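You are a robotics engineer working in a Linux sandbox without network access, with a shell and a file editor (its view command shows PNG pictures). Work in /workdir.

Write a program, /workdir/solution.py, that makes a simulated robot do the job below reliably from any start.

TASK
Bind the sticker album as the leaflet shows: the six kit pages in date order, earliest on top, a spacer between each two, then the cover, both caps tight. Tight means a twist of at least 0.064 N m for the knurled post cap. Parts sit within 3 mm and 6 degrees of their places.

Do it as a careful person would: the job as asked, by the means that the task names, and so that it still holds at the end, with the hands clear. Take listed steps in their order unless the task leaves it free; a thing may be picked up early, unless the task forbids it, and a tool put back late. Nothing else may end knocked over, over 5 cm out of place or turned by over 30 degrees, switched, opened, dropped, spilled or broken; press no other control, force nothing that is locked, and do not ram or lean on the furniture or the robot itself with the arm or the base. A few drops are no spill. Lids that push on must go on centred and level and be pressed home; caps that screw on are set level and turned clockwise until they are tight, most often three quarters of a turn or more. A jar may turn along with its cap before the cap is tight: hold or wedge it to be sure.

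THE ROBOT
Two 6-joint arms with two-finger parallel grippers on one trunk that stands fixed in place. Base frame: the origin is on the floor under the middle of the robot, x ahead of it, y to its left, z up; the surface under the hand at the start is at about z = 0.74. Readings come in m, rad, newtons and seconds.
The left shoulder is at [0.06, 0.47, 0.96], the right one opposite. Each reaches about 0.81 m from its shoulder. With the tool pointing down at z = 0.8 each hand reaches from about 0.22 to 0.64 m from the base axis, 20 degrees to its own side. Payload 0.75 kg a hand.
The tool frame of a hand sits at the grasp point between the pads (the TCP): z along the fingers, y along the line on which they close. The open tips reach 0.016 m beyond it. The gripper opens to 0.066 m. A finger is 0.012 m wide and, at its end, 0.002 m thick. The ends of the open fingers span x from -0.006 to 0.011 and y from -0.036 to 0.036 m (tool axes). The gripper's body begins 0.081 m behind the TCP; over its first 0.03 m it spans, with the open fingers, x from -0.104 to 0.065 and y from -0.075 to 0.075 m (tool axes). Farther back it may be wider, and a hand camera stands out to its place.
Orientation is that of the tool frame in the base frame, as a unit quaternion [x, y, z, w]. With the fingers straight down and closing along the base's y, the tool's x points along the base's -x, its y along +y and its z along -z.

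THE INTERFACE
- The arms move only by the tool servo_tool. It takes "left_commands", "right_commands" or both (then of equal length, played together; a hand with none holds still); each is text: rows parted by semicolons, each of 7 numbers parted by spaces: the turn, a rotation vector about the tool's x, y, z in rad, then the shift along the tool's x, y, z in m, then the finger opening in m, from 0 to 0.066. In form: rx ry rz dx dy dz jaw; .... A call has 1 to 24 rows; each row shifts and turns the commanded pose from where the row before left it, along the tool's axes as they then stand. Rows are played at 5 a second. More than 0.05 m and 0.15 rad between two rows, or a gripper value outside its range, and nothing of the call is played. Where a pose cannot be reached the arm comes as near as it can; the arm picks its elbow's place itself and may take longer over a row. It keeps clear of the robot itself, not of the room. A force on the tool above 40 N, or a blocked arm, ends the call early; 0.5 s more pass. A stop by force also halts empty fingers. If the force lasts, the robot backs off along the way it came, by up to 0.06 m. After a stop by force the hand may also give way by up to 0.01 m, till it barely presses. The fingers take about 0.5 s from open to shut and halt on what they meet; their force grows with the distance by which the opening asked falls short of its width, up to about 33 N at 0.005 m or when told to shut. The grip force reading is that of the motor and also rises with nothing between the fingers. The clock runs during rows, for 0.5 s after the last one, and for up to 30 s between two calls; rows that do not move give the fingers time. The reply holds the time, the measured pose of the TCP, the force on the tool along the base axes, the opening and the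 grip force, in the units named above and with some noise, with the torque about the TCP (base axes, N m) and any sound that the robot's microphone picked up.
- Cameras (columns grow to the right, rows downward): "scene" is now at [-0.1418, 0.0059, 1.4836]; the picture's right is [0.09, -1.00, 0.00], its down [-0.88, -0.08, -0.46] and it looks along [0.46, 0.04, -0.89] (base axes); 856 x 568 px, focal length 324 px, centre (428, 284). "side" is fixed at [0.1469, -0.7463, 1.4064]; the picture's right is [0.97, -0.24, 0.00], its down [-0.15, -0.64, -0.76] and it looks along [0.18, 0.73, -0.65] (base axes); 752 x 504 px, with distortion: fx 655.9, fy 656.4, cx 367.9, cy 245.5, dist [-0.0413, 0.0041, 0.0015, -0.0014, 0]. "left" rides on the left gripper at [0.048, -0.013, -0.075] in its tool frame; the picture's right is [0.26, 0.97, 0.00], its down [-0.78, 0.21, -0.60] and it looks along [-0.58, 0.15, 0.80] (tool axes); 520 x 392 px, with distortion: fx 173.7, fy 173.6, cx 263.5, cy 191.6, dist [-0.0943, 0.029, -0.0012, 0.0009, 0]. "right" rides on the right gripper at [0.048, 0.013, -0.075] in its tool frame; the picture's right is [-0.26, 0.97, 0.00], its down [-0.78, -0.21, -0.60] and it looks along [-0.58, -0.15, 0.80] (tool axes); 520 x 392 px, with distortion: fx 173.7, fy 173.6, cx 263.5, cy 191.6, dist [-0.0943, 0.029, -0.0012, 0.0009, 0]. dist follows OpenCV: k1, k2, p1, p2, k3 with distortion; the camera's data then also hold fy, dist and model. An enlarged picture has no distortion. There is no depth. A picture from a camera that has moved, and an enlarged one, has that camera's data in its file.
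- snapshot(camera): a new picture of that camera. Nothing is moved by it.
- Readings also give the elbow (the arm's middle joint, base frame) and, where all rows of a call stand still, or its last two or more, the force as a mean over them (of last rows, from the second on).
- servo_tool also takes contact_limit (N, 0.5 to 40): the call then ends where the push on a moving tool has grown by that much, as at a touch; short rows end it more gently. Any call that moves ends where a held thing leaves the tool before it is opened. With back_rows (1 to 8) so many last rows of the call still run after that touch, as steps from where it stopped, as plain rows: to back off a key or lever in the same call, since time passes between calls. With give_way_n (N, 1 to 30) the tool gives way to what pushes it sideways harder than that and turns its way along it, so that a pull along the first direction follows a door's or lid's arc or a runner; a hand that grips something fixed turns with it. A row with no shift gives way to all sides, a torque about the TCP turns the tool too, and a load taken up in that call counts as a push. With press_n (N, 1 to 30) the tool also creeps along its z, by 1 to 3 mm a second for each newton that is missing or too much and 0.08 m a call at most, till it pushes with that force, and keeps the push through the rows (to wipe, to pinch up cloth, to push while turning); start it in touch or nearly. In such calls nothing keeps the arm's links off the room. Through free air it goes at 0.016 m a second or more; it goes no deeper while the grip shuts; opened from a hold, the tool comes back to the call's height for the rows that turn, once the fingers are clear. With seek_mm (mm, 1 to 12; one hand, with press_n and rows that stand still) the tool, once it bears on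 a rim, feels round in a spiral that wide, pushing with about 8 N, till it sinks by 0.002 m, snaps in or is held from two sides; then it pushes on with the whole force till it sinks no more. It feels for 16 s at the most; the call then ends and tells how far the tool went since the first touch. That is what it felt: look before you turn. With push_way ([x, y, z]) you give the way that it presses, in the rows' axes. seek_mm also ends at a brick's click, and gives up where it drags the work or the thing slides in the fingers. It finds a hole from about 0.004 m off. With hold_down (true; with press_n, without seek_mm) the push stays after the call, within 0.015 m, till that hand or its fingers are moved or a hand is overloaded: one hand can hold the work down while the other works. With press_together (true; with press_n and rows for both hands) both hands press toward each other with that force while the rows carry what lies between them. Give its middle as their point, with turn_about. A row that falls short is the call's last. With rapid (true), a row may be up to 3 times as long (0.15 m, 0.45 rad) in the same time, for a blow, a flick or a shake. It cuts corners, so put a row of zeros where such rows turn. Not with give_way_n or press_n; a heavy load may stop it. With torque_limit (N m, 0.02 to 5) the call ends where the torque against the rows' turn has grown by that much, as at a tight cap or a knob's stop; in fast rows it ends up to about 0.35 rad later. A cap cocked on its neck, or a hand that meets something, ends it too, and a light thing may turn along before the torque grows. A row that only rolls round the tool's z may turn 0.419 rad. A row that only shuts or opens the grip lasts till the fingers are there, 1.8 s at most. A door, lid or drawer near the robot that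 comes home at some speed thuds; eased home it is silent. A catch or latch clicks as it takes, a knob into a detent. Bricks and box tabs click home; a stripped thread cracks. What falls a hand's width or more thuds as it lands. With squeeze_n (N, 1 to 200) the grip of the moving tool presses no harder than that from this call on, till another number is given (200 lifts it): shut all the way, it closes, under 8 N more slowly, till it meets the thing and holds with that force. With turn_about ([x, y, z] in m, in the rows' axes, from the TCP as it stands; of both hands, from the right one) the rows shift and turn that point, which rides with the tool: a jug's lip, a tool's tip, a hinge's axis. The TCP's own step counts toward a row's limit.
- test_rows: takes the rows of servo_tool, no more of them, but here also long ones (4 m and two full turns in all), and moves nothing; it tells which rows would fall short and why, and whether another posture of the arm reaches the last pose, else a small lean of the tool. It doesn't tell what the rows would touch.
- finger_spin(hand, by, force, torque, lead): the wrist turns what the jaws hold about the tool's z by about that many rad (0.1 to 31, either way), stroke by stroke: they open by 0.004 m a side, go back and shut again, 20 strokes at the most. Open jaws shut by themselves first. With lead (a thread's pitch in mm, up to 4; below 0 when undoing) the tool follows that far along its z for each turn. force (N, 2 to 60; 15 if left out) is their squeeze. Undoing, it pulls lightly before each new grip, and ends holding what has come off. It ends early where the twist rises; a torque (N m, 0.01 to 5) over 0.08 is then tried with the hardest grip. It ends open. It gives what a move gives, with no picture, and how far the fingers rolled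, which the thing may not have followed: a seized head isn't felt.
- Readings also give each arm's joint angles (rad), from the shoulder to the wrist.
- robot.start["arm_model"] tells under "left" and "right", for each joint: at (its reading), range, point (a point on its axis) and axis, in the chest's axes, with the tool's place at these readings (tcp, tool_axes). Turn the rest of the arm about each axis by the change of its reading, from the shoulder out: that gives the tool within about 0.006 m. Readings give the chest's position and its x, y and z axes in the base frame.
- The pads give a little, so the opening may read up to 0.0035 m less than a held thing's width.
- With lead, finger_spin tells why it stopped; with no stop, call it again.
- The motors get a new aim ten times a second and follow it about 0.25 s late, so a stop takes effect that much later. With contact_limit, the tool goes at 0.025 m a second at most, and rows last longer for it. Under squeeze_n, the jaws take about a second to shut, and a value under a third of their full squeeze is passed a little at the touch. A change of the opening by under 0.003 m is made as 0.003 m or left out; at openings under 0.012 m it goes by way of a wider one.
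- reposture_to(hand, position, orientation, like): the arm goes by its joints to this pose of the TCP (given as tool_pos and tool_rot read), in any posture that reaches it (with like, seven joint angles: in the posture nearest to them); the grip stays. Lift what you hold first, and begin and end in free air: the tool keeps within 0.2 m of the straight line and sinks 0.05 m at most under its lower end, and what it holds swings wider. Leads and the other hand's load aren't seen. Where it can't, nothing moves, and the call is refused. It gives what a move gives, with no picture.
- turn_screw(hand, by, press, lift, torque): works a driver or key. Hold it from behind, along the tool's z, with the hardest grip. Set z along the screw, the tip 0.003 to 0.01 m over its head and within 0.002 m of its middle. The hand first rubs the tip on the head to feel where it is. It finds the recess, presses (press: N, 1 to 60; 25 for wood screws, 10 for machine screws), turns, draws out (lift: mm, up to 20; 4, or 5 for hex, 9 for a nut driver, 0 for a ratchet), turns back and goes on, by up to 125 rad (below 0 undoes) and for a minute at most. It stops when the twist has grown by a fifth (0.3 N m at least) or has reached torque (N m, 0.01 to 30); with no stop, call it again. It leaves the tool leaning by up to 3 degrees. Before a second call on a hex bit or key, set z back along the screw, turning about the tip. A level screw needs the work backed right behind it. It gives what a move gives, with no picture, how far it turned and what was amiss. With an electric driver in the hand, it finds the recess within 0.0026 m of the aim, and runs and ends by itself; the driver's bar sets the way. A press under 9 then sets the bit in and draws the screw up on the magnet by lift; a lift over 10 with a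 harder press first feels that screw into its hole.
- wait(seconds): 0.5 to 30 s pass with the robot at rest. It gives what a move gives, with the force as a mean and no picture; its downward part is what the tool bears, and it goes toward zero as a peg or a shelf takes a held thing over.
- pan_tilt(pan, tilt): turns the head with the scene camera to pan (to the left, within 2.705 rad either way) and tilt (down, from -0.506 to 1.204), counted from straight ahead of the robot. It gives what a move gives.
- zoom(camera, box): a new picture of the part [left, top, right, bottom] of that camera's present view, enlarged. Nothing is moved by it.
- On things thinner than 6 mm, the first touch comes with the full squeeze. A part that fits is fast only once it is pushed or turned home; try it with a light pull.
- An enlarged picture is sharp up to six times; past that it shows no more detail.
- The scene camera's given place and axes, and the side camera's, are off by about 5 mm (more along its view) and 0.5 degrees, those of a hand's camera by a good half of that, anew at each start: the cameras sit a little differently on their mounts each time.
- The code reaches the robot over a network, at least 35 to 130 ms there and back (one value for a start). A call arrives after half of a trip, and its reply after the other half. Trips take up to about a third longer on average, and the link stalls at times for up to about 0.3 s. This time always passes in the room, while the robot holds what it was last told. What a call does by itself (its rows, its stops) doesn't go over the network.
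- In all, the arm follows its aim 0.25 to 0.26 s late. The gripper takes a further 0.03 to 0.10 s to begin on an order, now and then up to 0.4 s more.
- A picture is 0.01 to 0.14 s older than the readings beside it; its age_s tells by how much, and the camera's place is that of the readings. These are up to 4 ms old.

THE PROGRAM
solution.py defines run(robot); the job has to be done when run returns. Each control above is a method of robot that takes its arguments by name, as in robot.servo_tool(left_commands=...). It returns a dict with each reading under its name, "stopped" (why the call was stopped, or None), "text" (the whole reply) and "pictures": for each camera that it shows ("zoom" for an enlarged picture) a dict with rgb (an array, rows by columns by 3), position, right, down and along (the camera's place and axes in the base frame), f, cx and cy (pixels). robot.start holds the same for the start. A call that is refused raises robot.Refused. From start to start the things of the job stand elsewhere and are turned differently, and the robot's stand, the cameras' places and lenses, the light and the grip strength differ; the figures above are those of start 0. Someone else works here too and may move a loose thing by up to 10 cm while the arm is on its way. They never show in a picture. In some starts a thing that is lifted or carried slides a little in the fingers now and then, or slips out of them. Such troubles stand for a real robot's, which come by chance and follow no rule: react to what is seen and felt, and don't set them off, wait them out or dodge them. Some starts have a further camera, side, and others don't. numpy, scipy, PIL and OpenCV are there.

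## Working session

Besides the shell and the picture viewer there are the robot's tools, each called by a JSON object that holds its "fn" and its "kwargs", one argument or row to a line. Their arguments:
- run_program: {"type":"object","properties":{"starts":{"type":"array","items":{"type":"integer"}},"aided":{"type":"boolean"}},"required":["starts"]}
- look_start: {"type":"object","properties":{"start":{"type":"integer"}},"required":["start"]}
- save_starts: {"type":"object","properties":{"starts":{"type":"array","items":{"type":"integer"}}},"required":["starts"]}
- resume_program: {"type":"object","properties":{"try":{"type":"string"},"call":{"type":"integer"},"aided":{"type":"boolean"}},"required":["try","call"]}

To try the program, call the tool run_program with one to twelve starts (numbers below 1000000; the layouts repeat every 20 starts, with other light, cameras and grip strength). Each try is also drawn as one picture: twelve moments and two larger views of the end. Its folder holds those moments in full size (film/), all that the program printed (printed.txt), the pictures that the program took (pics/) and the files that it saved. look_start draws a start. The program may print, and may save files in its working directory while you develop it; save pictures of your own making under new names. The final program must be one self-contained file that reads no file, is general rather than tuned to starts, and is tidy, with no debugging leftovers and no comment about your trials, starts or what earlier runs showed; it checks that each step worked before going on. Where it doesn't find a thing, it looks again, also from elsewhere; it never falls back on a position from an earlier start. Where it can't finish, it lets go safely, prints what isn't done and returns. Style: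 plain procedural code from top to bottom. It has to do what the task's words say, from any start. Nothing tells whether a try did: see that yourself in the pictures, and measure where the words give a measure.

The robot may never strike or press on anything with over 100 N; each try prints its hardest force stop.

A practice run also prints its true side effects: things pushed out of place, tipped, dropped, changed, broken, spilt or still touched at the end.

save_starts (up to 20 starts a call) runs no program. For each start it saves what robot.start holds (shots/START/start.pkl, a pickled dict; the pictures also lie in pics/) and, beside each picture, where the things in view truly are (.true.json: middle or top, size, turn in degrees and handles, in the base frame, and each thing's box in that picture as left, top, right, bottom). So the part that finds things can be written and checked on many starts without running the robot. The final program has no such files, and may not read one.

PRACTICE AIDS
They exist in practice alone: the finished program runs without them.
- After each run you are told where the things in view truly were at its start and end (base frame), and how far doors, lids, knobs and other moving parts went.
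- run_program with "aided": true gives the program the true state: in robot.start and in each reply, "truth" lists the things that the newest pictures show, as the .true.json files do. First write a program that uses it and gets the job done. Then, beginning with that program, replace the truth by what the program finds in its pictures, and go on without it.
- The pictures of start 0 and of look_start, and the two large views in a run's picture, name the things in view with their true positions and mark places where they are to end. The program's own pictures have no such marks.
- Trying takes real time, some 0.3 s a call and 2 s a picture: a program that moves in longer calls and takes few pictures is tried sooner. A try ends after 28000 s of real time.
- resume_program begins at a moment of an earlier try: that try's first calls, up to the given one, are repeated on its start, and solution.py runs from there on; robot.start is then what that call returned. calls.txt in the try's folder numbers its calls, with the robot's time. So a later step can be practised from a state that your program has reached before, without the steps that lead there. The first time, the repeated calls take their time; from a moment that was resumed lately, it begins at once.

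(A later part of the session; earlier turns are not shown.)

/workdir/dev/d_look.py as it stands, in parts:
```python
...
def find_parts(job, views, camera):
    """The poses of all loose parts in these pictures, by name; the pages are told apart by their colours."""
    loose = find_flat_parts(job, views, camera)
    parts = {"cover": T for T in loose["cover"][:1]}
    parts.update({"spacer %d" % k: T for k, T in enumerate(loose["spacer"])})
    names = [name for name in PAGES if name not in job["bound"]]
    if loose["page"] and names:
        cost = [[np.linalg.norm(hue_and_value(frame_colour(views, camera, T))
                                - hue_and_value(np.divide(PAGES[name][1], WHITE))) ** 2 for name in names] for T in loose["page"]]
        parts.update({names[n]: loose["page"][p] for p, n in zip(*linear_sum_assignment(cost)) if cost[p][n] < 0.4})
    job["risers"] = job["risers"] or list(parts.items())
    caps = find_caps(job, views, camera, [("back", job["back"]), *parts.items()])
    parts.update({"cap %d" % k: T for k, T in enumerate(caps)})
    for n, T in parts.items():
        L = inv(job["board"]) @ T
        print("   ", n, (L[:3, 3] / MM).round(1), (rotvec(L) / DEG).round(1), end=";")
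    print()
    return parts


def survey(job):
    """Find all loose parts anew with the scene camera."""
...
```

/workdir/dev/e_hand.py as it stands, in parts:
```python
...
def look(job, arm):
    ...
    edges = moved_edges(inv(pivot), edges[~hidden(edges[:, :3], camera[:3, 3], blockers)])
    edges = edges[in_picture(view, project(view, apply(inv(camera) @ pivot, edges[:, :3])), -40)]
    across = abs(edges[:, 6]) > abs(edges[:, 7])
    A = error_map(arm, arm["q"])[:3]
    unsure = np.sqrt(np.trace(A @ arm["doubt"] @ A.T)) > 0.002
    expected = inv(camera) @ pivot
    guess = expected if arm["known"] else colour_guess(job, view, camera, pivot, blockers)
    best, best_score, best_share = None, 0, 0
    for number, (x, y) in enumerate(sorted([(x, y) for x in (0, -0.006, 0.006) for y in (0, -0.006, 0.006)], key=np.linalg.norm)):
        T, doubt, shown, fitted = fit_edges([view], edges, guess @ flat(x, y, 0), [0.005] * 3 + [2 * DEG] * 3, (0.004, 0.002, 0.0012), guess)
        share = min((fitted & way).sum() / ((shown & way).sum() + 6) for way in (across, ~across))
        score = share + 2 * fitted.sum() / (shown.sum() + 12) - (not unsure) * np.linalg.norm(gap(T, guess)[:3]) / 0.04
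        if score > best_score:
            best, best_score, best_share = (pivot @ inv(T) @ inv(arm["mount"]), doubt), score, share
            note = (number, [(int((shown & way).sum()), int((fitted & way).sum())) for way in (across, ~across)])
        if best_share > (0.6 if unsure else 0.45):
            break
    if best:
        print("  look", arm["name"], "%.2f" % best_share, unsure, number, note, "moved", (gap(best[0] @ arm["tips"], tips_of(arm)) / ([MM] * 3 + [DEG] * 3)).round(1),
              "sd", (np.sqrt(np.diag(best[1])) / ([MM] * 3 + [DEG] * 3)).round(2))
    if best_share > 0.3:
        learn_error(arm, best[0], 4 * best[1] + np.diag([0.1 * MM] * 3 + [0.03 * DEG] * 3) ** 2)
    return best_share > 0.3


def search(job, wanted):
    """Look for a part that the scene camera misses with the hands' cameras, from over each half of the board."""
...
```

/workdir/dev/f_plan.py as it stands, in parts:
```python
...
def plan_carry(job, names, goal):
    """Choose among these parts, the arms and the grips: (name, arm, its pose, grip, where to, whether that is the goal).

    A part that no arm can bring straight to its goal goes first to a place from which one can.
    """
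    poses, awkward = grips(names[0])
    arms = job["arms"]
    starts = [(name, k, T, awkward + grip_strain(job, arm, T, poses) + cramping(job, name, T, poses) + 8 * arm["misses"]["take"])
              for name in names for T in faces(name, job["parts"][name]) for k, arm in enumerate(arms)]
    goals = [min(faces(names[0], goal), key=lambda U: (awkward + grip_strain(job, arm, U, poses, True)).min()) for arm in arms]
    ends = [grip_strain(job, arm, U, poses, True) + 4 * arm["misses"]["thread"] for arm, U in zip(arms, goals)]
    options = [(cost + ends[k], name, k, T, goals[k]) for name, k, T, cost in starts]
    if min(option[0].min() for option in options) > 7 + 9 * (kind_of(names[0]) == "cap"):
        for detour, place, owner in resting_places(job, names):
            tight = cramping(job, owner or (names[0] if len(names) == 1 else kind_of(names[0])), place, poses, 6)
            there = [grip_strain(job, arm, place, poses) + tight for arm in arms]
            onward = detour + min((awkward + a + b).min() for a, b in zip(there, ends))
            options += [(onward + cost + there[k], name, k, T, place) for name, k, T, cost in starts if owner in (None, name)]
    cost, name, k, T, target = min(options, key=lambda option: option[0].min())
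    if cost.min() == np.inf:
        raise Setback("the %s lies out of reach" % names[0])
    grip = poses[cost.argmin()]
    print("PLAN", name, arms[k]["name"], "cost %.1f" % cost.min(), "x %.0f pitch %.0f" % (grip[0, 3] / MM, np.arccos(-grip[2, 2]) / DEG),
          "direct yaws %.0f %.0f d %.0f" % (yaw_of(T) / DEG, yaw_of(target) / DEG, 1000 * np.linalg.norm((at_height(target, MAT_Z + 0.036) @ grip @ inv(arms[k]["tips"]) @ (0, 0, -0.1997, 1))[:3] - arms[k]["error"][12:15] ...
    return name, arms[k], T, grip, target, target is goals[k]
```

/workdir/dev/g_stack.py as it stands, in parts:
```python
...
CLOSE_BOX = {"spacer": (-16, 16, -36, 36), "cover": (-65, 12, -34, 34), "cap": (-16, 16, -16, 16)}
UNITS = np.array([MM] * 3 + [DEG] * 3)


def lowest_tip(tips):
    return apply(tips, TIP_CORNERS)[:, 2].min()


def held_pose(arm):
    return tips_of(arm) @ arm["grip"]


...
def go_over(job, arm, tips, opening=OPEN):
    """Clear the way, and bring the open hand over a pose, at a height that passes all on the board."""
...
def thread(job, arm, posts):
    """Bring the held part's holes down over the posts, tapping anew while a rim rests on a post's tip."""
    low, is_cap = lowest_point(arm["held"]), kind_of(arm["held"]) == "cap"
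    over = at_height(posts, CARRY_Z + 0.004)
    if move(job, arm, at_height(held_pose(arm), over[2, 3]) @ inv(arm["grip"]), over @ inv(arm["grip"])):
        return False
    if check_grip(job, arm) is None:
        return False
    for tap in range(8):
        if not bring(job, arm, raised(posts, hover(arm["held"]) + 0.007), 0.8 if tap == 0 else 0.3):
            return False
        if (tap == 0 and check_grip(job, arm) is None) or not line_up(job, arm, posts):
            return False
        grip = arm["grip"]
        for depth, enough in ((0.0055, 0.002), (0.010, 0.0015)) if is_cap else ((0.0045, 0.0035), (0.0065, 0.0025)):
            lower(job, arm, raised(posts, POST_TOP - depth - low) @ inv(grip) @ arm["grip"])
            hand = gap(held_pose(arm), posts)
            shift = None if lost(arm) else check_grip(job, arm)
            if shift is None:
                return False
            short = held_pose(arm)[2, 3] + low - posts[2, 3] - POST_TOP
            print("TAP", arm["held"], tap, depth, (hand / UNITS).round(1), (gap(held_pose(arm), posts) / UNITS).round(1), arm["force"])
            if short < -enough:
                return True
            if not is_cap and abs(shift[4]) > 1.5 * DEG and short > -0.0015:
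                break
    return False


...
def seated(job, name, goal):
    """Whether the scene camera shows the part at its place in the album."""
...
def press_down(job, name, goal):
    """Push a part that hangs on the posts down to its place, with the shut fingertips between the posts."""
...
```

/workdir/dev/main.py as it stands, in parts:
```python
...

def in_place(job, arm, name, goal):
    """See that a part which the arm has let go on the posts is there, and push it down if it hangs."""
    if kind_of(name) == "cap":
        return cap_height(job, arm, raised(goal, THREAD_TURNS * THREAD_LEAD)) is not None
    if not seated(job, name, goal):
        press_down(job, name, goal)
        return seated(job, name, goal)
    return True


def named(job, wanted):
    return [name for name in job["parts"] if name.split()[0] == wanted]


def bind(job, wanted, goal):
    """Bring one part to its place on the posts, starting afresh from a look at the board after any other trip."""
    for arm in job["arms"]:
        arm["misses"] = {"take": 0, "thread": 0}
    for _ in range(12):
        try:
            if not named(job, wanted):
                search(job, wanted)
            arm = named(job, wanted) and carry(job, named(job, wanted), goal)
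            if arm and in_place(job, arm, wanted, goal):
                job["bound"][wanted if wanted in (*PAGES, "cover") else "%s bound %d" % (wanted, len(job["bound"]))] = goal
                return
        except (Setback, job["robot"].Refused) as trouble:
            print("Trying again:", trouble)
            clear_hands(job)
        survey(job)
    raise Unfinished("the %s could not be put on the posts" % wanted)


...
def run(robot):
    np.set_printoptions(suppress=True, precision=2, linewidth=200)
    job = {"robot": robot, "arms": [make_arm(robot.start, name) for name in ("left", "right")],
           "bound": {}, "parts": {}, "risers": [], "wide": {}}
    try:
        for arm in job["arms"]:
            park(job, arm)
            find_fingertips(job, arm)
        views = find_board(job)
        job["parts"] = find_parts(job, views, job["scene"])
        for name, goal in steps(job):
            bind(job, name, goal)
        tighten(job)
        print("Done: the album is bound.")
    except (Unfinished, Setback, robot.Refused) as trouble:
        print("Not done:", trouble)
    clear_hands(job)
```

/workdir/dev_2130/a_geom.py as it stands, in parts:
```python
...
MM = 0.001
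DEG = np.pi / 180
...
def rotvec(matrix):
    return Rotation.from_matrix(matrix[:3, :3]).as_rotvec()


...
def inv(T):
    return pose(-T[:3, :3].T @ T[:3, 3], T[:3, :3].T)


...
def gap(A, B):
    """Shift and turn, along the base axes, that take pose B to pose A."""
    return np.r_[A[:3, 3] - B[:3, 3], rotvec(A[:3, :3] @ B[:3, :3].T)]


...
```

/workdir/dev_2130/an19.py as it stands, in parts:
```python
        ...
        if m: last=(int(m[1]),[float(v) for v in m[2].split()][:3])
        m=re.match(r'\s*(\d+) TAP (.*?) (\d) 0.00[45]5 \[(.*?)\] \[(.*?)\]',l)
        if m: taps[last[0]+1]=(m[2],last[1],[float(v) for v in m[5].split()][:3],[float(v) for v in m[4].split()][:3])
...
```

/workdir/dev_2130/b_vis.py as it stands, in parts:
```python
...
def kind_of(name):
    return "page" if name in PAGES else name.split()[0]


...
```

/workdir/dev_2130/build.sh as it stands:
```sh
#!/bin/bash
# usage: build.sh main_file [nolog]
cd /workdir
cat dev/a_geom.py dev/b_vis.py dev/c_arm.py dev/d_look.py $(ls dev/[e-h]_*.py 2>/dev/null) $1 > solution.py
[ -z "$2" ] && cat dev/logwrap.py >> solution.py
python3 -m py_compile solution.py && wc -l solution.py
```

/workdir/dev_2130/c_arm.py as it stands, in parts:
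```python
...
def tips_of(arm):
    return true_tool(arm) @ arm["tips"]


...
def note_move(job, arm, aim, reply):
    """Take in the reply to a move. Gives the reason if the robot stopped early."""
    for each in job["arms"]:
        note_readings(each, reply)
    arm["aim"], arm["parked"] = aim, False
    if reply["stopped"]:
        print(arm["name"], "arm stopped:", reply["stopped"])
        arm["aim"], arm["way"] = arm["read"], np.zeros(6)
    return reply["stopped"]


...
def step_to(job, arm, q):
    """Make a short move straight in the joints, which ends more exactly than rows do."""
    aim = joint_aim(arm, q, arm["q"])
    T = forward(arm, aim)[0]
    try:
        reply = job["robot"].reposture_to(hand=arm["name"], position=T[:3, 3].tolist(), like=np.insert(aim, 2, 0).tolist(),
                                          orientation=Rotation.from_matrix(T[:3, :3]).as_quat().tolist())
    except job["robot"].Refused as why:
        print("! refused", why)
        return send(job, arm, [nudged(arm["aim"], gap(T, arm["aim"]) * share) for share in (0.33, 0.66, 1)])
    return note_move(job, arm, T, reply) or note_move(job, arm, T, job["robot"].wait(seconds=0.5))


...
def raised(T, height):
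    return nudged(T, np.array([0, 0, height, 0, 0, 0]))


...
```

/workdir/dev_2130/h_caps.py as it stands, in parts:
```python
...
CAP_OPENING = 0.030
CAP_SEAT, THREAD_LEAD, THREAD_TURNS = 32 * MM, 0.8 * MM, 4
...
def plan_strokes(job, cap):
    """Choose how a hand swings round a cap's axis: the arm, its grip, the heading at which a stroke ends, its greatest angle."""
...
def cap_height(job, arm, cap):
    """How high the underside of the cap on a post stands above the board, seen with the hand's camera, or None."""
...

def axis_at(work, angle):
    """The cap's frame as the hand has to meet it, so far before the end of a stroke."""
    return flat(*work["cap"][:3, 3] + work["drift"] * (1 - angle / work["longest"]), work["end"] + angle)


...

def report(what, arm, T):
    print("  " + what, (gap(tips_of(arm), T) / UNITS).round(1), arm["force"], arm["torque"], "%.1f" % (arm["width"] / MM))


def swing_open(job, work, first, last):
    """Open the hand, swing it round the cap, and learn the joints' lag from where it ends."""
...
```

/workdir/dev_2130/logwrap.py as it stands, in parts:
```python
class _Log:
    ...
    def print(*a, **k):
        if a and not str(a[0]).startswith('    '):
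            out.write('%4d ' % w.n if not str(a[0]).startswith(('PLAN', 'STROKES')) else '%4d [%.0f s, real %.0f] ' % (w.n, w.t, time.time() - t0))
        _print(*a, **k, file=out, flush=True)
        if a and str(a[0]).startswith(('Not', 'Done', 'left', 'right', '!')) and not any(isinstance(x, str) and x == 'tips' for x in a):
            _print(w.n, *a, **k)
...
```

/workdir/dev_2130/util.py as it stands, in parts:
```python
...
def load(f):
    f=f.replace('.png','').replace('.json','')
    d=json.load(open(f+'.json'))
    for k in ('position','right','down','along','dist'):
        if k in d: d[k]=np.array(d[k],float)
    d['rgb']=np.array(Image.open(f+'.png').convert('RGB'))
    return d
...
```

```bash
cd /workdir; cat > dev/sum.py <<'E'
"""sum.py RUN...: short account of a run's debug.txt"""
import sys,re
for run in sys.argv[1:]:
    print('==',run); cur=''
    for l in open(f'/workdir/runs/{run}/debug.txt'):
        l=l.rstrip(); w=l.split()
        if len(w)<2: continue
        if 'PLAN' in l or 'STROKES' in l:
            print(cur); cur=re.sub(r'\s+',' ',l).replace('PLAN ','').replace('array','').replace('direct yaws','->').replace(' s, real','/')+' :'
        elif w[1]=='lined' and w[2]=='False': cur+=' l'
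        elif w[1]=='TAP': cur+=' T'
        elif w[1]=='over': cur+=' o'
        elif w[1]=='lying' and float([x for x in w if re.fullmatch(r'[01]\.\d\d',x)][0])<0.7: cur+=' LYING'+[x for x in w if re.fullmatch(r'[01]\.\d\d',x)][0]
        elif w[1]=='grip' and float(w[2])<0.65: cur+=' GRIP%s@%s'%(w[2],w[0])
        elif w[1]=='look' and float(w[3])<=0.3: cur+=' LOOK%s@%s'%(w[3],w[0])
        elif w[1]=='SEATED': cur+=' '+re.sub(r'\s+',' ',' '.join(w[3:]))
        elif w[1]=='cap' and w[2]!='score' and len(w)<12: cur+=' cap '+' '.join(w[2:7])
        elif w[1]=='stroke': cur+=' %s:%s'%(w[2],re.search(r'\[(.*?)\]',l).group(1).split()[-1])
        elif w[1] in('Trying','Not','Done:','!') or 'stopped' in l or w[0]=='END': cur+=' !! '+l[:150]
    print(cur)
E
python3 dev/sum.py 030_start35 030_start30
```

```text
== 030_start35

 22 [17/ 34] green left cost 12.1 x -70 pitch 9 (([-0.06, 0.05, 0. ]), 0) : o
 49 [62/ 101] green right cost 0.7 x -70 pitch 18 -> -0 -0 d 563 : o o l l l l T 1.00 [ 0. -0.3 0.5 0.2 0.1 0. ]
 91 [118/ 184] spacer 1 right cost 3.1 x 0 pitch 33 -> -0 -0 d 567 : o l l l l l l l l T 0.85 [ 0. -0.8 -0.8 -0.5 0.4 -0.1]
 148 [178/ 305] purple right cost 0.3 x -70 pitch 15 -> -0 -0 d 561 : o l l l l l T 1.00 [ 0. 0.1 -0.2 0.3 0. -0. ]
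 189 [223/ 381] spacer 2 left cost 10.4 x 0 pitch 9 (([-0.1 , 0.12, 0.01]), 0) : o o
 224 [260/ 458] spacer 0 right cost 3.0 x 0 pitch 33 -> -0 -0 d 567 : o l l T 0.82 [ 0. -0.6 0.4 -0.3 -0.1 -0.1]
 261 [309/ 543] orange right cost 3.1 x -85 pitch 30 -> -0 -0 d 511 : o o l l l l l l l T 0.96 [ 0. -0.4 -0.1 0.2 0. 0. ]
 313 [364/ 621] spacer 2 left cost 10.4 x 0 pitch 9 (([-0.1 , 0.12, 0.01]), 0) : o
 343 [398/ 691] spacer 0 right cost 3.0 x 0 pitch 33 -> -0 -0 d 567 : o l l l l l T 0.90 [ 0. 0.1 0.5 -0.1 -0.3 -0.1]
 391 [456/ 790] brown left cost 11.9 x -70 pitch 9 (([-0.06, 0.05, 0. ]), 0) : o
 417 [489/ 849] brown right cost 0.5 x -70 pitch 15 -> -0 -0 d 561 : o l l l l T 1.00 [ 0. -0.2 0.3 0.2 -0. 0.3]
 453 [538/ 912] spacer 1 right cost 11.6 x 0 pitch 9 (([-0.1 , -0.21, 0.01]), -30) : o o
 488 [573/ 981] spacer 0 right cost 3.6 x 0 pitch 33 -> -30 -0 d 568 : o l l l l T 0.90 [ 0. -0.3 0.3 -0.1 -0. 0.2]
 532 [626/ 1074] blue right cost 0.3 x -70 pitch 15 -> -0 -0 d 562 : o l l l T T 1.00 [ 0. -0.3 0. 0.3 -0.1 -0.1]
 568 [666/ 1135] spacer 1 right cost 11.7 x 0 pitch 6 (([-0.1 , -0.21, 0.01]), -30) : o o
 604 [701/ 1190] spacer 0 right cost 3.6 x 0 pitch 33 -> -30 -0 d 568 : o o l l l l l l l T 0.85 [ 0. -0.4 0. -0. -0.2 -0.3]
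 662 [766/ 1293] red left cost 13.0 x -85 pitch 21 (([-0.06, 0.03, 0. ]), 0) : o
 688 [799/ 1343] red right cost 0.6 x -70 pitch 15 -> -0 -0 d 562 : o l l l l T 1.00 [ 0. -0.1 0.4 0.2 -0. -0.1]
 725 [848/ 1409] cover right cost 0.5 x -65 pitch 15 -> 0 -0 d 566 : o l l l T 1.00 [ 0. -0.9 -0.3 0.2 0.2 0. ]
 766 [885/ 1473] cap 0 right cost 2.8 x 3 pitch 30 -> 0 30 d 568 : o o l l l l l l T cap 0.97 [-0.39 0.18 35.44 -0.01
 825 [938/ 1571] cap 1 right cost 2.0 x 2 pitch 24 -> 0 30 d 567 : o LYING0.22 cap 0 [ -33. -109. 0.]
 842 [954/ 1601] cap 0 right cost 1.9 x 2 pitch 24 -> 0 30 d 567 : o l l l T cap 0.97 [-0.02 0.5 35. -0.09
 883 [997/ 1685] STROKES right pitch 40 from 75 to -5 worst 0.9 : 3.78:0. 3.56:-0.02 3.33:0. 3.11:-0.03 2.89:0.01 2.67:-0.04 2.44:0. 2.22:0.01 2.00:-0.02 1.78:-0.02 1.56:-0.01 1.33:-0.04 1.11:-0.02 0.89:-0.01 0.67:-0.01 0.44:-0.05 0.22:-0.02 0.04:0.09 -0.04:0.09 -0.12:0.09 -0.21:0.06 cap 0.84 [-1.28 -0.28 31.84 -0.21
 994 [1177/ 3118] STROKES right pitch 36 from 80 to -15 worst 0.5 : 3.74:0. 3.47:-0.01 3.21:0.05 2.94:0.01 2.68:0. 2.42:-0. 2.15:0. 1.89:-0. 1.63:0.06 1.36:-0.01 1.10:0. 0.83:-0.04 0.57:-0.02 0.31:0.02 0.04:0.03 -0.04:0.1 -0.12:0.08 -0.21:0.09 cap 0.92 [-0.4 -0.76 32.02 0.2 !! 1092 Done: the album is bound. !! END sim 1350 real 4010
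== 030_start30

 16 [13/ 27] green left cost 11.9 x -70 pitch 9 (([-0.06, 0.04, 0. ]), 0) : o
 43 [56/ 94] green right cost 0.4 x -70 pitch 9 -> 0 0 d 556 : o l l T 1.00 [ 0. 0.2 -0.5 0.3 -0. 0.1]
 73 [100/ 157] spacer 0 right cost 1.0 x 0 pitch 21 -> 0 0 d 563 : o l T 0.82 [-0. -0.1 -0. -0.1 0.1 -1.2]
 106 [136/ 233] purple right cost 0.2 x -70 pitch 9 -> 0 0 d 544 : o l l T 1.00 [ 0. -0.1 -0.3 0.2 0. -0. ]
 136 [169/ 288] spacer 3 right cost 3.1 x 0 pitch 18 -> 0 0 d 572 : o o l T 0.88 [ 0. 0.1 0.5 -0. -0.6 -0.5]
 174 [207/ 374] orange right cost 1.2 x -85 pitch 21 -> 0 0 d 500 : o l T 0.98 [ 0. -0.7 -0. 0.2 0. -0.3]
 201 [238/ 426] spacer 2 right cost 6.6 x 0 pitch 18 -> 0 0 d 572 : o o l l l T 0.88 [ 0. -0.1 -0. -0.4 -0.1 -0.4]
 247 [284/ 522] brown left cost 11.8 x -70 pitch 9 (([-0.06, 0.04, 0. ]), 0) : o
 273 [316/ 570] brown right cost 0.4 x -70 pitch 9 -> 0 0 d 544 : o l l T 1.00 [ 0. -0.1 0.6 0.3 0. -0.2]
 303 [357/ 628] spacer 1 left cost 8.5 x 0 pitch 9 (([-0.1 , 0.12, 0.01]), 0) : o o
 338 [393/ 701] spacer 1 right cost 1.1 x 0 pitch 21 -> -0 0 d 563 : o l T 0.85 [ 0. -0.4 0. -0.2 0.2 0. ]
 372 [437/ 767] blue right cost 0.1 x -70 pitch 9 -> 0 0 d 544 : o l l T 0.94 [ 0. -0.3 0.2 0.5 0. -0.2]
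 402 [470/ 820] spacer 0 left cost 8.6 x 0 pitch 9 (([-0.1 , 0.12, 0.01]), 0) : o
 433 [503/ 879] spacer 0 right cost 1.1 x 0 pitch 21 -> 0 0 d 563 : o l l l l T T 0.88 [ 0. -0.1 0.1 -0.2 -0.2 -0.1]
 479 [558/ 972] red left cost 12.1 x -70 pitch 15 (([-0.06, 0.04, 0. ]), 0) : o
 505 [590/ 1025] red right cost 0.4 x -70 pitch 9 -> 0 0 d 545 : o l l l T 1.00 [ 0. -0.4 0.3 0.2 -0. -0.3]
 539 [635/ 1092] cover right cost 0.2 x -65 pitch 9 -> 0 0 d 549 : o l l T 1.00 [ 0. -0.4 -0. 0.1 0.5 -0.1]
 575 [668/ 1149] cap 1 right cost 1.3 x 2 pitch 21 -> 15 45 d 561 : o o l l l l T cap 1.00 [-0.14 0.46 34.95 0.08
 624 [712/ 1222] cap 0 right cost 0.7 x 1 pitch 15 -> 75 30 d 562 : o l l l l T cap 0.84 [ 0.28 0.44 34.9
 667 [752/ 1303] STROKES right pitch 36 from 90 to -15 worst 0.4 : LOOK0.30@669 3.71:0. 3.42:-0.03 3.12:0. 2.83:-0.02 2.54:0. 2.25:-0. 1.96:-0.01 1.67:0. 1.38:-0.01 1.08:-0.01 0.79:0.06 0.50:-0.01 0.21:0.05 0.04:0.05 -0.04:0.17 -0.12:0.19 -0.21:0.16 cap 0.78 [-0.26 -1.35 31.9 0.01
 761 [932/ 2391] STROKES right pitch 28 from 95 to -25 worst 0.5 : 3.67:0. 3.33:-0.01 3.00:0. 2.67:0.05 2.33:0.05 2.00:0.01 1.67:0. 1.33:0.01 1.00:0.01 0.67:0.04 0.33:0.02 0.04:0.13 -0.04:0.2 -0.12:0.22 -0.21:0.17 cap 0.86 [-0.09 0.81 32.37 -0.14 !!  844 Done: the album is bound. !! END sim 1104 real 3343
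```

View /workdir/runs/030_start35/film.png

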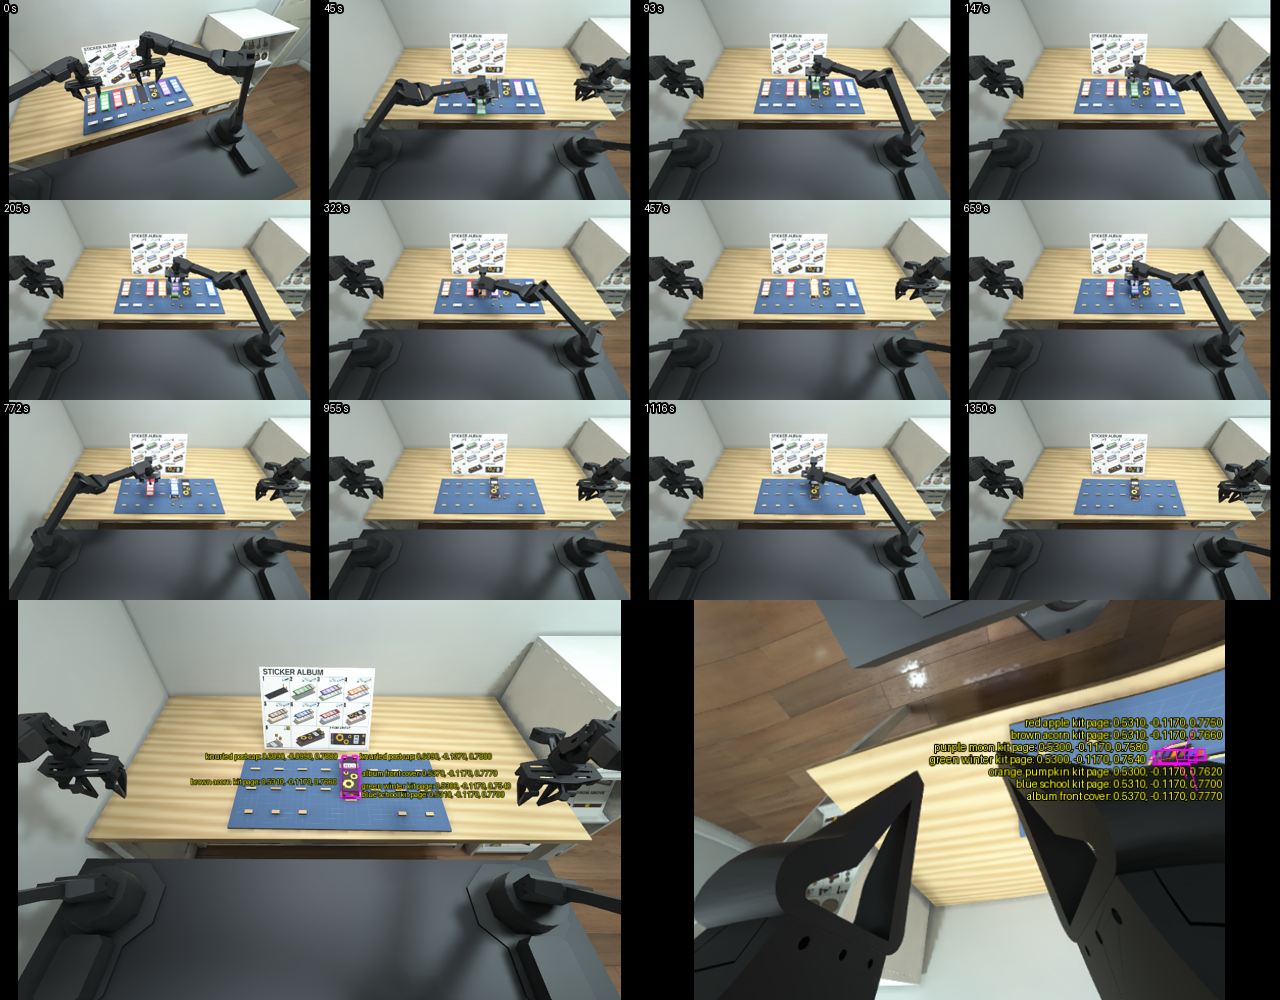

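```bash
cd /workdir && cat > dev/capyaw.py <<'E'
import pickle,sys
for run in sys.argv[1:]:
    st,L=pickle.load(open('/workdir/runs/%s/log.pkl'%run,'rb')); print('==',run)
    seq=[[],[]]; back=[]
    by=[x for x in st['truth'] if 'back' in x['name']][0]['centre']
    for n,name,kw,r in L:
        tr=r.get('truth') or []
        for x in tr:
            if 'cap' in x['name'] and 0.786<x['centre'][2]<0.7925:
                s=seq[int(x['centre'][1]<by[1]-0.003)]; v=(int(x['yaw']),round(x['centre'][2]*1000-749),x['tilt'])
                if not s or s[-1][1]!=v: s.append((n,v))
            if 'front' in x['name'] and 0.775<x['centre'][2]<0.785:
                v=(round((x['centre'][0]-by[0]-0.007)*1000),round((x['centre'][1]-by[1])*1000),round(x['centre'][2]*1000-777),int(x['yaw']+90),x['tilt'])
                if not back or back[-1][1]!=v: back.append((n,v))
    for s in seq: print(' '.join('%d:%d/%d'%(n,v[0],v[1]) for n,v in s))
    print(' '.join('%d:%s'%(n,','.join(map(str,v))) for n,v in back))
E
python3 dev/capyaw.py 030_start35 030_start30; grep -E "^ *(9[0-4][0-9]) " runs/030_start35/debug.txt | grep -v look | cut -c1-150 | head -40
```

```text
== 030_start35
818:-75/42 898:-76/43 899:-158/42 904:114/42 905:113/42 907:110/42 908:22/41 910:22/42 913:-65/41 917:-146/41 918:-145/41 922:135/41 923:136/41 925:135/41 926:59/41 931:-23/41 932:-22/41 934:-23/41 935:-105/40 940:175/40 943:176/40 944:97/40 949:18/40 953:-66/40 958:-147/39 960:-147/40 962:133/39 967:57/39 968:58/39 971:-24/39 976:-71/39 980:-75/39 1052:-75/39 1053:-75/39 1061:-75/39 1062:-75/39 1070:-75/39 1071:-75/39 1082:-76/39 1083:-75/39 1086:-75/39 1087:-76/39 1088:-75/39
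876:126/42 895:127/42 901:125/42 906:124/42 910:123/42 915:121/42 919:119/42 926:118/42 927:119/42 928:117/42 937:115/42 942:114/42 945:115/42 946:113/42 951:110/42 955:106/42 960:103/42 967:102/42 968:103/42 969:102/42 1010:7/42 1014:6/42 1015:-89/42 1019:176/41 1024:81/41 1028:-14/41 1033:-110/41 1034:-111/41 1037:153/40 1038:152/41 1042:56/40 1043:55/40 1046:-40/40 1050:-41/40 1051:-134/40 1052:-134/40 1053:-134/40 1055:135/40 1060:44/39 1061:44/40 1062:44/40 1064:-46/39 1069:-133/39 1070:-133/39 1071:-133/39 1073:138/39 1078:125/39 1082:124/39 1083:125/39 1086:125/40 1087:124/39 1088:125/39
763:-1,0,0,0,0 897:0,0,0,0,0 898:-1,0,0,0,0 899:-3,-1,0,0,0 901:-2,-1,0,0,0 909:-2,0,0,0,0 910:-1,0,0,0,0 912:-3,0,0,0,0 913:-3,-1,0,0,0 914:-2,0,0,0,0 917:-3,-1,0,0,0 918:-2,-1,0,0,0 921:-3,-1,0,0,0 922:-4,-1,0,0,0 923:-3,-1,0,0,0 924:-2,-1,0,0,0 925:-4,-1,0,0,0 926:-4,-2,0,-1,0 927:-3,-1,0,0,0 928:-2,-1,0,0,0 931:-4,-1,0,0,0 932:-3,-1,0,0,0 934:-5,-2,0,0,0 936:-4,-2,0,0,0 937:-3,-1,0,0,0 939:-4,-2,0,0,0 940:-5,-2,0,0,0 941:-4,-1,0,0,0 942:-3,-1,0,0,0 943:-5,-2,0,0,0 945:-4,-2,0,0,0 946:-3,-1,0,0,0 948:-5,-2,0,0,0 950:-4,-1,0,0,0 951:-3,-1,0,0,0 953:-4,-2,0,0,0 954:-3,-1,0,0,0 958:-4,-2,0,0,0 959:-3,-1,0,0,0 961:-4,-1,0,0,0 962:-5,-2,0,0,0 963:-4,-1,0,0,0 964:-3,-1,0,0,0 966:-4,-1,0,0,0 967:-4,-2,0,0,0 968:-4,-1,0,0,0 969:-3,-1,0,0,0 970:-5,-2,0,0,0 973:-4,-2,0,0,0 975:-5,-2,0,0,0 976:-6,-2,0,0,0 977:-4,-1,0,0,0 978:-3,-1,-1,0,0 979:-5,-1,-1,0,0 980:-5,-2,0,-1,0 981:-4,-1,0,0,0 982:-3,-3,-1,0,0 984:-5,-2,0,0,0 986:-5,-2,-1,0,0 987:-4,-3,-1,0,0 988:-5,-3,0,0,0 989:-5,-3,-1,0,0 991:-5,-3,0,0,0 1010:-6,-3,0,0,0 1011:-5,-3,0,0,0 1015:-5,-4,0,0,0 1018:-6,-4,0,0,0 1021:-5,-4,0,0,0 1023:-7,-3,0,0,0 1036:-7,-4,0,0,0 1037:-8,-3,0,0,0 1042:-8,-4,0,0,0 1045:-9,-4,0,-1,0 1046:-8,-4,0,0,0 1052:-7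,-4,3,0,2 1053:-7,-4,0,0,0 1054:-9,-4,0,-1,0 1055:-9,-4,0,0,0 1061:-8,-4,3,0,2 1062:-9,-4,0,-1,0 1063:-11,-4,0,-1,0 1064:-10,-4,0,0,0 1069:-9,-4,0,0,0 1070:-9,-4,1,0,1 1071:-9,-4,0,0,0 1072:-10,-4,0,0,0 1074:-9,-4,0,0,0 1075:-10,-4,0,0,0 1077:-9,-3,0,-1,0 1078:-10,-3,0,-1,0 1084:-9,-4,0,0,0 1086:-9,-3,0,-1,1 1087:-10,-3,0,-1,0
== 030_start30
617:-19/42 684:-126/42 685:-127/42 688:-126/42 689:134/42 690:135/42 691:135/42 693:29/41 694:29/41 695:29/41 697:28/41 698:-79/41 699:-78/41 702:177/41 703:178/41 704:177/41 707:70/41 708:71/41 710:70/41 711:-36/40 713:-37/40 715:-37/41 716:-141/40 719:-142/40 720:112/40 725:6/40 726:7/40 727:7/40 729:-97/39 731:-97/40 733:-98/40 734:156/39 738:50/39 739:50/39 740:50/39 743:-5/39 746:-5/39 747:-20/39 751:-20/39 752:-20/39 780:-20/39 781:-20/39 782:-19/39 784:-20/39 789:-19/39 790:-20/39 791:-19/39 794:-20/39 798:-19/39 799:-20/39 802:-19/39 808:-20/39 809:-19/39 817:-20/39 818:-19/39 826:-20/39 828:-19/39 829:-20/39 830:-20/39
660:45/42 694:45/42 695:45/42 702:44/42 703:45/42 715:44/42 716:45/42 718:44/42 746:44/43 747:43/42 748:44/42 751:44/43 752:43/42 754:44/42 755:43/42 775:43/42 776:-78/42 780:-78/42 781:162/42 784:161/42 785:40/41 789:39/41 790:-83/41 791:-82/41 794:157/41 795:158/41 799:37/40 800:38/40 801:38/41 803:-85/40 804:-84/40 805:-85/40 808:154/40 809:155/40 812:35/40 816:36/40 817:-86/39 821:153/39 826:46/39 829:46/39 830:44/39 838:44/39 839:44/39
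572:0,0,0,0,0 617:-1,0,0,0,0 621:0,0,0,0,0 680:0,1,0,0,0 683:1,1,0,0,0 684:0,0,0,0,0 688:1,0,0,0,0 689:0,-1,0,0,0 691:0,0,0,0,0 693:-1,-1,0,0,0 694:-1,0,0,0,1 695:0,0,0,0,0 698:-1,-1,0,0,0 699:-1,0,0,0,0 701:0,0,0,0,0 702:-1,-1,0,0,0 703:-1,0,0,0,0 704:0,0,0,0,0 707:-1,-1,0,0,0 710:0,0,0,0,0 711:-1,-1,0,0,0 715:0,0,1,0,1 716:-1,-1,0,0,0 718:0,-1,0,0,0 719:0,0,0,0,0 720:-1,-1,0,0,0 722:0,-1,0,0,0 725:-1,-1,0,0,0 727:0,-1,0,0,0 729:-1,-1,0,0,0 731:0,-1,0,0,0 734:-1,-1,0,0,0 736:0,-1,0,0,0 738:-1,-2,0,0,0 739:-1,-1,0,0,0 742:0,-1,0,0,0 743:-2,-2,0,0,0 745:-1,-1,0,0,0 746:-1,0,0,0,1 747:-2,-1,-1,-1,0 748:-1,0,0,-1,0 751:-1,0,0,-1,1 752:-2,0,-1,-1,0 753:-2,0,0,-1,0 754:-2,1,0,-2,0 756:-2,1,-1,-2,0 757:-2,1,0,-2,0 775:-1,-2,0,0,0 776:-3,-2,0,0,0 778:-2,-2,0,0,0 780:-1,-2,0,0,1 781:-2,-2,0,0,0 784:-1,-2,0,0,0 785:-2,-2,0,0,0 789:-1,-2,0,1,0 790:-2,-2,0,0,0 791:-2,-2,0,1,0 792:-2,-3,0,1,0 794:-3,-2,0,0,0 795:-3,-2,0,1,0 798:-2,-3,0,1,0 799:-2,-2,0,1,0 803:-3,-2,0,1,0 807:-2,-2,0,1,0 808:-2,-2,0,0,0 809:-2,-2,0,1,0 810:-2,-3,0,1,0 812:-2,-2,0,1,0 814:-2,-3,0,1,0 817:-3,-3,0,1,0 818:-2,-3,0,1,0 821:-3,-3,0,1,0 823:-2,-3,0,1,0 826:-3,-3,0,1,0 829:-2,-2,0,1,1 830:-3,-2,0,1,0 834:-3,-3,0,1,0 836:-3,-2,0,1,0 837:-3,-3,0,1,0
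 900 stroke 3.78 turns left [0.] [0. 0. 0.]
 901   open [ 0.3 -0.6  0.1  0.1  0.   0.1] [-5.5 -2.3  1.8] [-0.05 -0.06 -0.05] 29.7
 903   shut [ 0.8  0.1  1.   0.4 -0.   0.6] [ 2.4 -0.1  0.4] [-0.08  0.12  0.08] 14.9
 904   turned [-1.8 -1.7  0.1  0.4  0.6 -0.3] [ 0.4 -0.7  6.2] [ 0.22 -0.1   0.08] 14.9
 905 stroke 3.56 turns left [ 0.02 -0.02] [-0.16  0.51  0.  ]
 906   open [-1.2 -0.  -0.5 -0.   0.2  0.1] [-6.1 -2.7  1.1] [ 0.   -0.09  0.01] 29.7
 907   shut [ 0.4 -0.9 -0.5  0.3  0.   0.2] [0.9 0.5 0.8] [-0.07 -0.03  0.03] 14.9
 908   turned [-1.8 -1.5  0.1  0.1  0.7 -0.6] [0.7 0.1 5.5] [ 0.16 -0.14  0.1 ] 14.9
 909 stroke 3.33 turns left [ 0.02 -0.02  0.  ] [-0.16  0.51  0.  ]
 910   open [-0.6  0.2 -1.   0.1 -0.2 -0.1] [-6.1 -2.8  0.9] [ 0.   -0.08 -0.05] 29.7
 912   shut [-0.3 -0.8 -0.6  0.2 -0.2 -0.1] [-7.8 -3.1  1.8] [ 0.04 -0.06 -0.1 ] 14.9
 913   turned [-1.5 -2.2  0.   0.2  0.6 -0.6] [ 0.8 -1.4  6.4] [ 0.19 -0.09  0.06] 14.9
 914 stroke 3.11 turns left [-0.01  0.01 -0.03] [-0.39 -0.15  0.  ]
 915   open [ 0.4  0.  -0.6  0.2  0.  -0.1] [-5.4 -2.5  0.5] [-0.02 -0.06 -0.05] 29.8
 916   shut [ 0.2  0.4 -0.2  0.1 -0.1  0.4] [-6.6 -2.3  0.7] [ 0.06 -0.11 -0.06] 14.9
 917   turned [-1.3 -2.   0.4  0.1  0.8 -0.9] [-1.3 -2.2  6. ] [ 0.17 -0.11  0.11] 15.0
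 918 stroke 2.89 turns left [ 0.   -0.04  0.01] [-0.39 -0.15  0.  ]
 919   open [-0.2 -0.1 -0.3 -0.1  0.   0.1] [-5.8 -2.6  1.2] [ 0.01 -0.08 -0.05] 29.9
 921   shut [ 0.6  0.5 -0.3  0.1  0.   0.2] [-6.6 -3.3  2.2] [-0.03 -0.06 -0.03] 15.0
 922   turned [-1.3 -2.1 -0.3  0.1  0.9 -0.7] [-2.4 -2.9  6.9] [ 0.16 -0.01  0.05] 14.9
 923 stroke 2.67 turns left [-0.03  0.02 -0.04] [0.17 0.11 0.  ]
 924   open [-0.5  0.5 -0.1 -0.2 -0.1 -0. ] [-6.  -2.6  0.7] [-0.03 -0.09 -0.04] 29.9
 925   shut [-0.3  0.3  0.2  0.2 -0.1  0.1] [-4.1 -1.8  1.2] [-0.08  0.03 -0.01] 14.9
 926   turned [-1.7 -2.8 -0.1  0.2  0.7 -1.1] [-0.8 -2.1  6.5] [ 0.19 -0.09  0.08] 14.7
 927 stroke 2.44 turns left [ 0.03 -0.03  0.  ] [0.17 0.11 0.  ]
 928   open [0.8 0.2 0.5 0.1 0.1 0. ] [-6.7 -2.3  1. ] [-0.01 -0.04 -0.05] 29.7
 930   shut [ 1.3  0.7  0.4  0.3 -0.   0.8] [-0.2 -0.1  2. ] [-0.13  0.03  0.05] 14.7
 931   turned [-1.9 -2.6 -0.1  0.   0.6 -1. ] [-2.5 -2.5  6.4] [ 0.18 -0.08  0.09] 14.6
 932 stroke 2.22 turns left [-0.03 -0.    0.01] [0.81 0.06 0.  ]
 933   open [-0.6 -0.1  0.3  0.1 -0.  -0.1] [-6.5 -2.3  2.1] [-0.04 -0.04 -0.04] 29.6
 934   shut [ 0.  -0.3 -0.4  0.1  0.1  0.1] [-6.3 -2.9  1.7] [ 0.09  0.06 -0.02] 14.9
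 935   turned [-1.4 -3.   0.2 -0.1  1.  -1.3] [-4.1 -4.7  8.7] [ 0.07 -0.09  0.06] 14.9
 936 stroke 2.00 turns left [ 0.    0.01 -0.02] [0.81 0.06 0.  ]
 937   open [ 0.  -0.2  0.2  0.1  0.1 -0. ] [-5.5 -2.2  0.8] [ 0.02 -0.07  0.  ] 29.9
 939   shut [0.7 0.7 0.1 0.  0.2 0.2] [-2.4 -1.1  2.2] [ 0.04  0.04 -0.01] 15.0
 940   turned [-1.9 -2.7 -0.1 -0.2  0.9 -1.2] [-5.  -4.9  9.2] [ 0.1  -0.06  0.06] 15.0
 941 stroke 1.78 turns left [ 0.01 -0.02 -0.02] [1.31 1.07 0.  ]
 942   open [-0.4  0.9  0.6  0.1 -0.2 -0.1] [-5.6 -2.5  2.2] [-0.04 -0.07 -0.03] 30.0
 943   shut [-0.   0.4  0.2  0.  -0.   0.3] [-4.  -2.2 -0.1] [ 0.   -0.03 -0.01] 14.9
 944   turned [-2.3 -2.8 -0.1 -0.3  1.  -1.2] [-3.7 -3.2  8.3] [ 0.14 -0.02  0.07] 14.9
```

```bash
cd /workdir && python3 - <<'E'
import re
def sub(f,a,b):
    t=open(f).read(); assert a in t,(f,a); open(f,'w').write(t.replace(a,b))
sub('dev/e_hand.py','''    if best:
        print("  look", arm["name"], "%.2f" % best_share, unsure, number, note, "moved", (gap(best[0] @ arm["tips"], tips_of(arm)) / ([MM] * 3 + [DEG] * 3)).round(1),
              "sd", (np.sqrt(np.diag(best[1])) / ([MM] * 3 + [DEG] * 3)).round(2))
''','''    print("  look", arm["name"], "%.2f" % best_share, unsure, best and note, "moved", best and (gap(best[0] @ arm["tips"], tips_of(arm)) / UNITS).round(1), "sd", best and (np.sqrt(np.diag(best[1])) / UNITS).round(2))
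''')
sub('dev/e_hand.py','''note = (number, [(int((shown & way).sum()), int((fitted & way).sum())) for way in (across, ~across)])''','''note = ((x, y), [(int((shown & way).sum()), int((fitted & way).sum())) for way in (across, ~across)])  #dbg''')
sub('dev/e_hand.py','''for number, (x, y) in enumerate(sorted([(x, y) for x in (0, -0.006, 0.006) for y in (0, -0.006, 0.006)], key=np.linalg.norm)):''','''for x, y in sorted([(x, y) for x in (0, -0.006, 0.006) for y in (0, -0.006, 0.006)], key=np.linalg.norm):''')
sub('dev/f_plan.py','''np.arccos(-grip[2, 2]) / DEG),\n          "direct''','''np.arccos(-grip[2, 2]) / DEG), "direct''')
sub('dev/d_look.py','''    for n, T in parts.items():
        L = inv(job["board"]) @ T
        print("   ", n, (L[:3, 3] / MM).round(1), (rotvec(L) / DEG).round(1), end=";")
    print()
''','''    print("  parts", "; ".join("%s %s %s" % (n, ((inv(job["board"]) @ T)[:3, 3] / MM).round(), (rotvec(inv(job["board"]) @ T) / DEG).round()) for n, T in parts.items()))
''')
sub('dev/c_arm.py','''    except job["robot"].Refused as why:
        print("! refused", why)
''','''    except job["robot"].Refused:
        print("! refused")
''')
sub('dev/h_caps.py','''def report(what, arm, T):
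    print("  " + what, (gap(tips_of(arm), T) / UNITS).round(1), arm["force"], arm["torque"], "%.1f" % (arm["width"] / MM))


''','')
sub('dev/g_stack.py','UNITS = np.array([MM] * 3 + [DEG] * 3)\n','')
sub('dev/main.py','    np.set_printoptions(suppress=True, precision=2, linewidth=200)\n','')
sub('dev/g_stack.py','hand = gap(held_pose(arm), posts)\n','hand = gap(held_pose(arm), posts)  #dbg\n')
for f in 'c_arm d_look e_hand f_plan g_stack h_caps'.split():
    L=open(f'dev/{f}.py').read().split('\n')
    L=[l+'  #dbg' if re.match(r'\s*(print|report)\(',l) and 'arm stopped' not in l and 'Trying again' not in l else l for l in L]
    open(f'dev/{f}.py','w').write('\n'.join(L))
open('dev/dbg.py','w').write('''

UNITS = np.array([MM] * 3 + [DEG] * 3)
np.set_printoptions(suppress=True, precision=2, linewidth=200)


def report(what, arm, T):
    print("  " + what, (gap(tips_of(arm), T) / UNITS).round(1), arm["force"], arm["torque"], "%.1f" % (arm["width"] / MM))
''')
open('dev/build.sh','w').write('''#!/bin/bash
# usage: build.sh main_file [nolog]
cd /workdir
cat dev/a_geom.py dev/b_vis.py dev/c_arm.py dev/d_look.py dev/[e-h]_*.py $1 > tmp/all.py
if [ -z "$2" ]; then cat tmp/all.py dev/dbg.py dev/logwrap.py > solution.py; else grep -v '#dbg$' tmp/all.py > solution.py; fi
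python3 -m py_compile solution.py && wc -l solution.py
''')
sub('dev/main.py','''    """See that a part which the arm has let go on the posts is there, and push it down if it hangs."""
    if kind_of(name) == "cap":
        return cap_height(job, arm, raised(goal, THREAD_TURNS * THREAD_LEAD)) is not None
    if not seated(job, name, goal):
        press_down(job, name, goal)
        return seated(job, name, goal)
    return True
''','''    """See that a part which has left the hand is on the posts. If it is neither at its place nor lies about, it hangs."""
    if kind_of(name) == "cap":
        return cap_on_post(job, arm, goal)
    if seated(job, name, goal):
        return True
    others = len(named(job, name))
    survey(job)
    if len(named(job, name)) > others:
        return False
    press_down(job, name, goal)
    return seated(job, name, goal)
''')
m=open('dev/main.py').read(); blk=m[m.index('def named('):m.index('def bind(')]; m=m.replace(blk,'').replace('def in_place(',blk+'def in_place('); open('dev/main.py','w').write(m)
sub('dev/h_caps.py','def axis_at(','''def cap_on_post(job, arm, seat):
    """Whether a cap stands on the post, seen from where the hand is or else from right over it."""
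    cap = raised(seat, THREAD_TURNS * THREAD_LEAD)
    if cap_height(job, arm, cap):
        return True
    work = plan_strokes(job, cap)
    go_over(job, work["arm"], axis_at(work, work["longest"] / 2) @ work["grip"], CAP_OPENING)
    return cap_height(job, work["arm"], cap) is not None


def axis_at(''')
E
grep -n "dbg" dev/[a-h]_*.py | cut -c1-90; dev/build.sh dev/main.py nolog && python3 -c "
import ast,builtins
t=ast.parse(open('/workdir/solution.py').read())
names={n.id for n in ast.walk(t) if isinstance(n,ast.Name) and isinstance(n.ctx,ast.Load)}
defs={n.id for n in ast.walk(t) if isinstance(n,ast.Name) and isinstance(n.ctx,ast.Store)}|{n.name for n in ast.walk(t) if isinstance(n,(ast.FunctionDef,ast.ClassDef))}
args={a.arg for n in ast.walk(t) if isinstance(n,ast.arguments) for a in n.args+[x for x in (n.vararg,n.kwarg) if x]}
print('undefined',names-defs-args-set(dir(builtins))); print('unused',defs-names)"
```

```text
dev/c_arm.py:159:        print("! refused")  #dbg
dev/d_look.py:211:        print("cap score", score.max())  #dbg
dev/d_look.py:230:    print("  parts", "; ".join("%s %s %s" % (n, ((inv(job["board"]) @ T)
dev/e_hand.py:28:        print(arm["name"], "tips", fitted.sum(), (arm["mount"] @ T)[:3, 3
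dev/e_hand.py:90:            note = ((x, y), [(int((shown & way).sum()), int((fitted & way
dev/e_hand.py:93:    print("  look", arm["name"], "%.2f" % best_share, unsure, best and no
dev/f_plan.py:126:    print("PLAN", name, arms[k]["name"], "cost %.1f" % cost.min(), "x %.
dev/g_stack.py:57:    print("  lying", name, "%.2f" % share, (gap(U, T) / UNITS).round(1))
dev/g_stack.py:67:    print("  grip %.2f" % share, (gap(U, T) / UNITS).round(1))  #dbg
dev/g_stack.py:97:    print("  sunk", (gap(tips_of(arm), tips) / UNITS).round(1), "extra %
dev/g_stack.py:122:        print("  over", (miss / UNITS).round(1))  #dbg
dev/g_stack.py:133:    print("  width %.1f" % (arm["width"] / MM))  #dbg
dev/g_stack.py:175:            print("  lined", looked, (miss / UNITS).round(1))  #dbg
dev/g_stack.py:211:            hand = gap(held_pose(arm), posts)  #dbg
dev/g_stack.py:216:            print("TAP", arm["held"], tap, depth, (hand / UNITS).round(
dev/g_stack.py:270:    print("SEATED", name, "%.2f" % share, (miss / UNITS).round(1))  #db
dev/h_caps.py:26:    print("STROKES", arm["name"], "pitch %.0f from %.0f to %.0f worst %.1
dev/h_caps.py:38:        print("  cap %.2f" % share, (gap(U, at_height(T, MAT_Z)) / UNITS)
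dev/h_caps.py:79:    report("open", arm, axis_at(work, last) @ work["grip"])  #dbg
dev/h_caps.py:92:    report("shut", arm, axis_at(work, angle) @ work["grip"])  #dbg
dev/h_caps.py:100:    report("turned", arm, axis_at(work, 0) @ held)  #dbg
dev/h_caps.py:136:        print("stroke %.2f turns left" % (work["left"] / 2 / np.pi), gro
1568 solution.py
undefined {'trouble', 'gaussian_filter1d', 'Rotation', 'nnls', 'cv2', 'linear_sum_assignment', 'np'}
unused {'_', 'run'}
```

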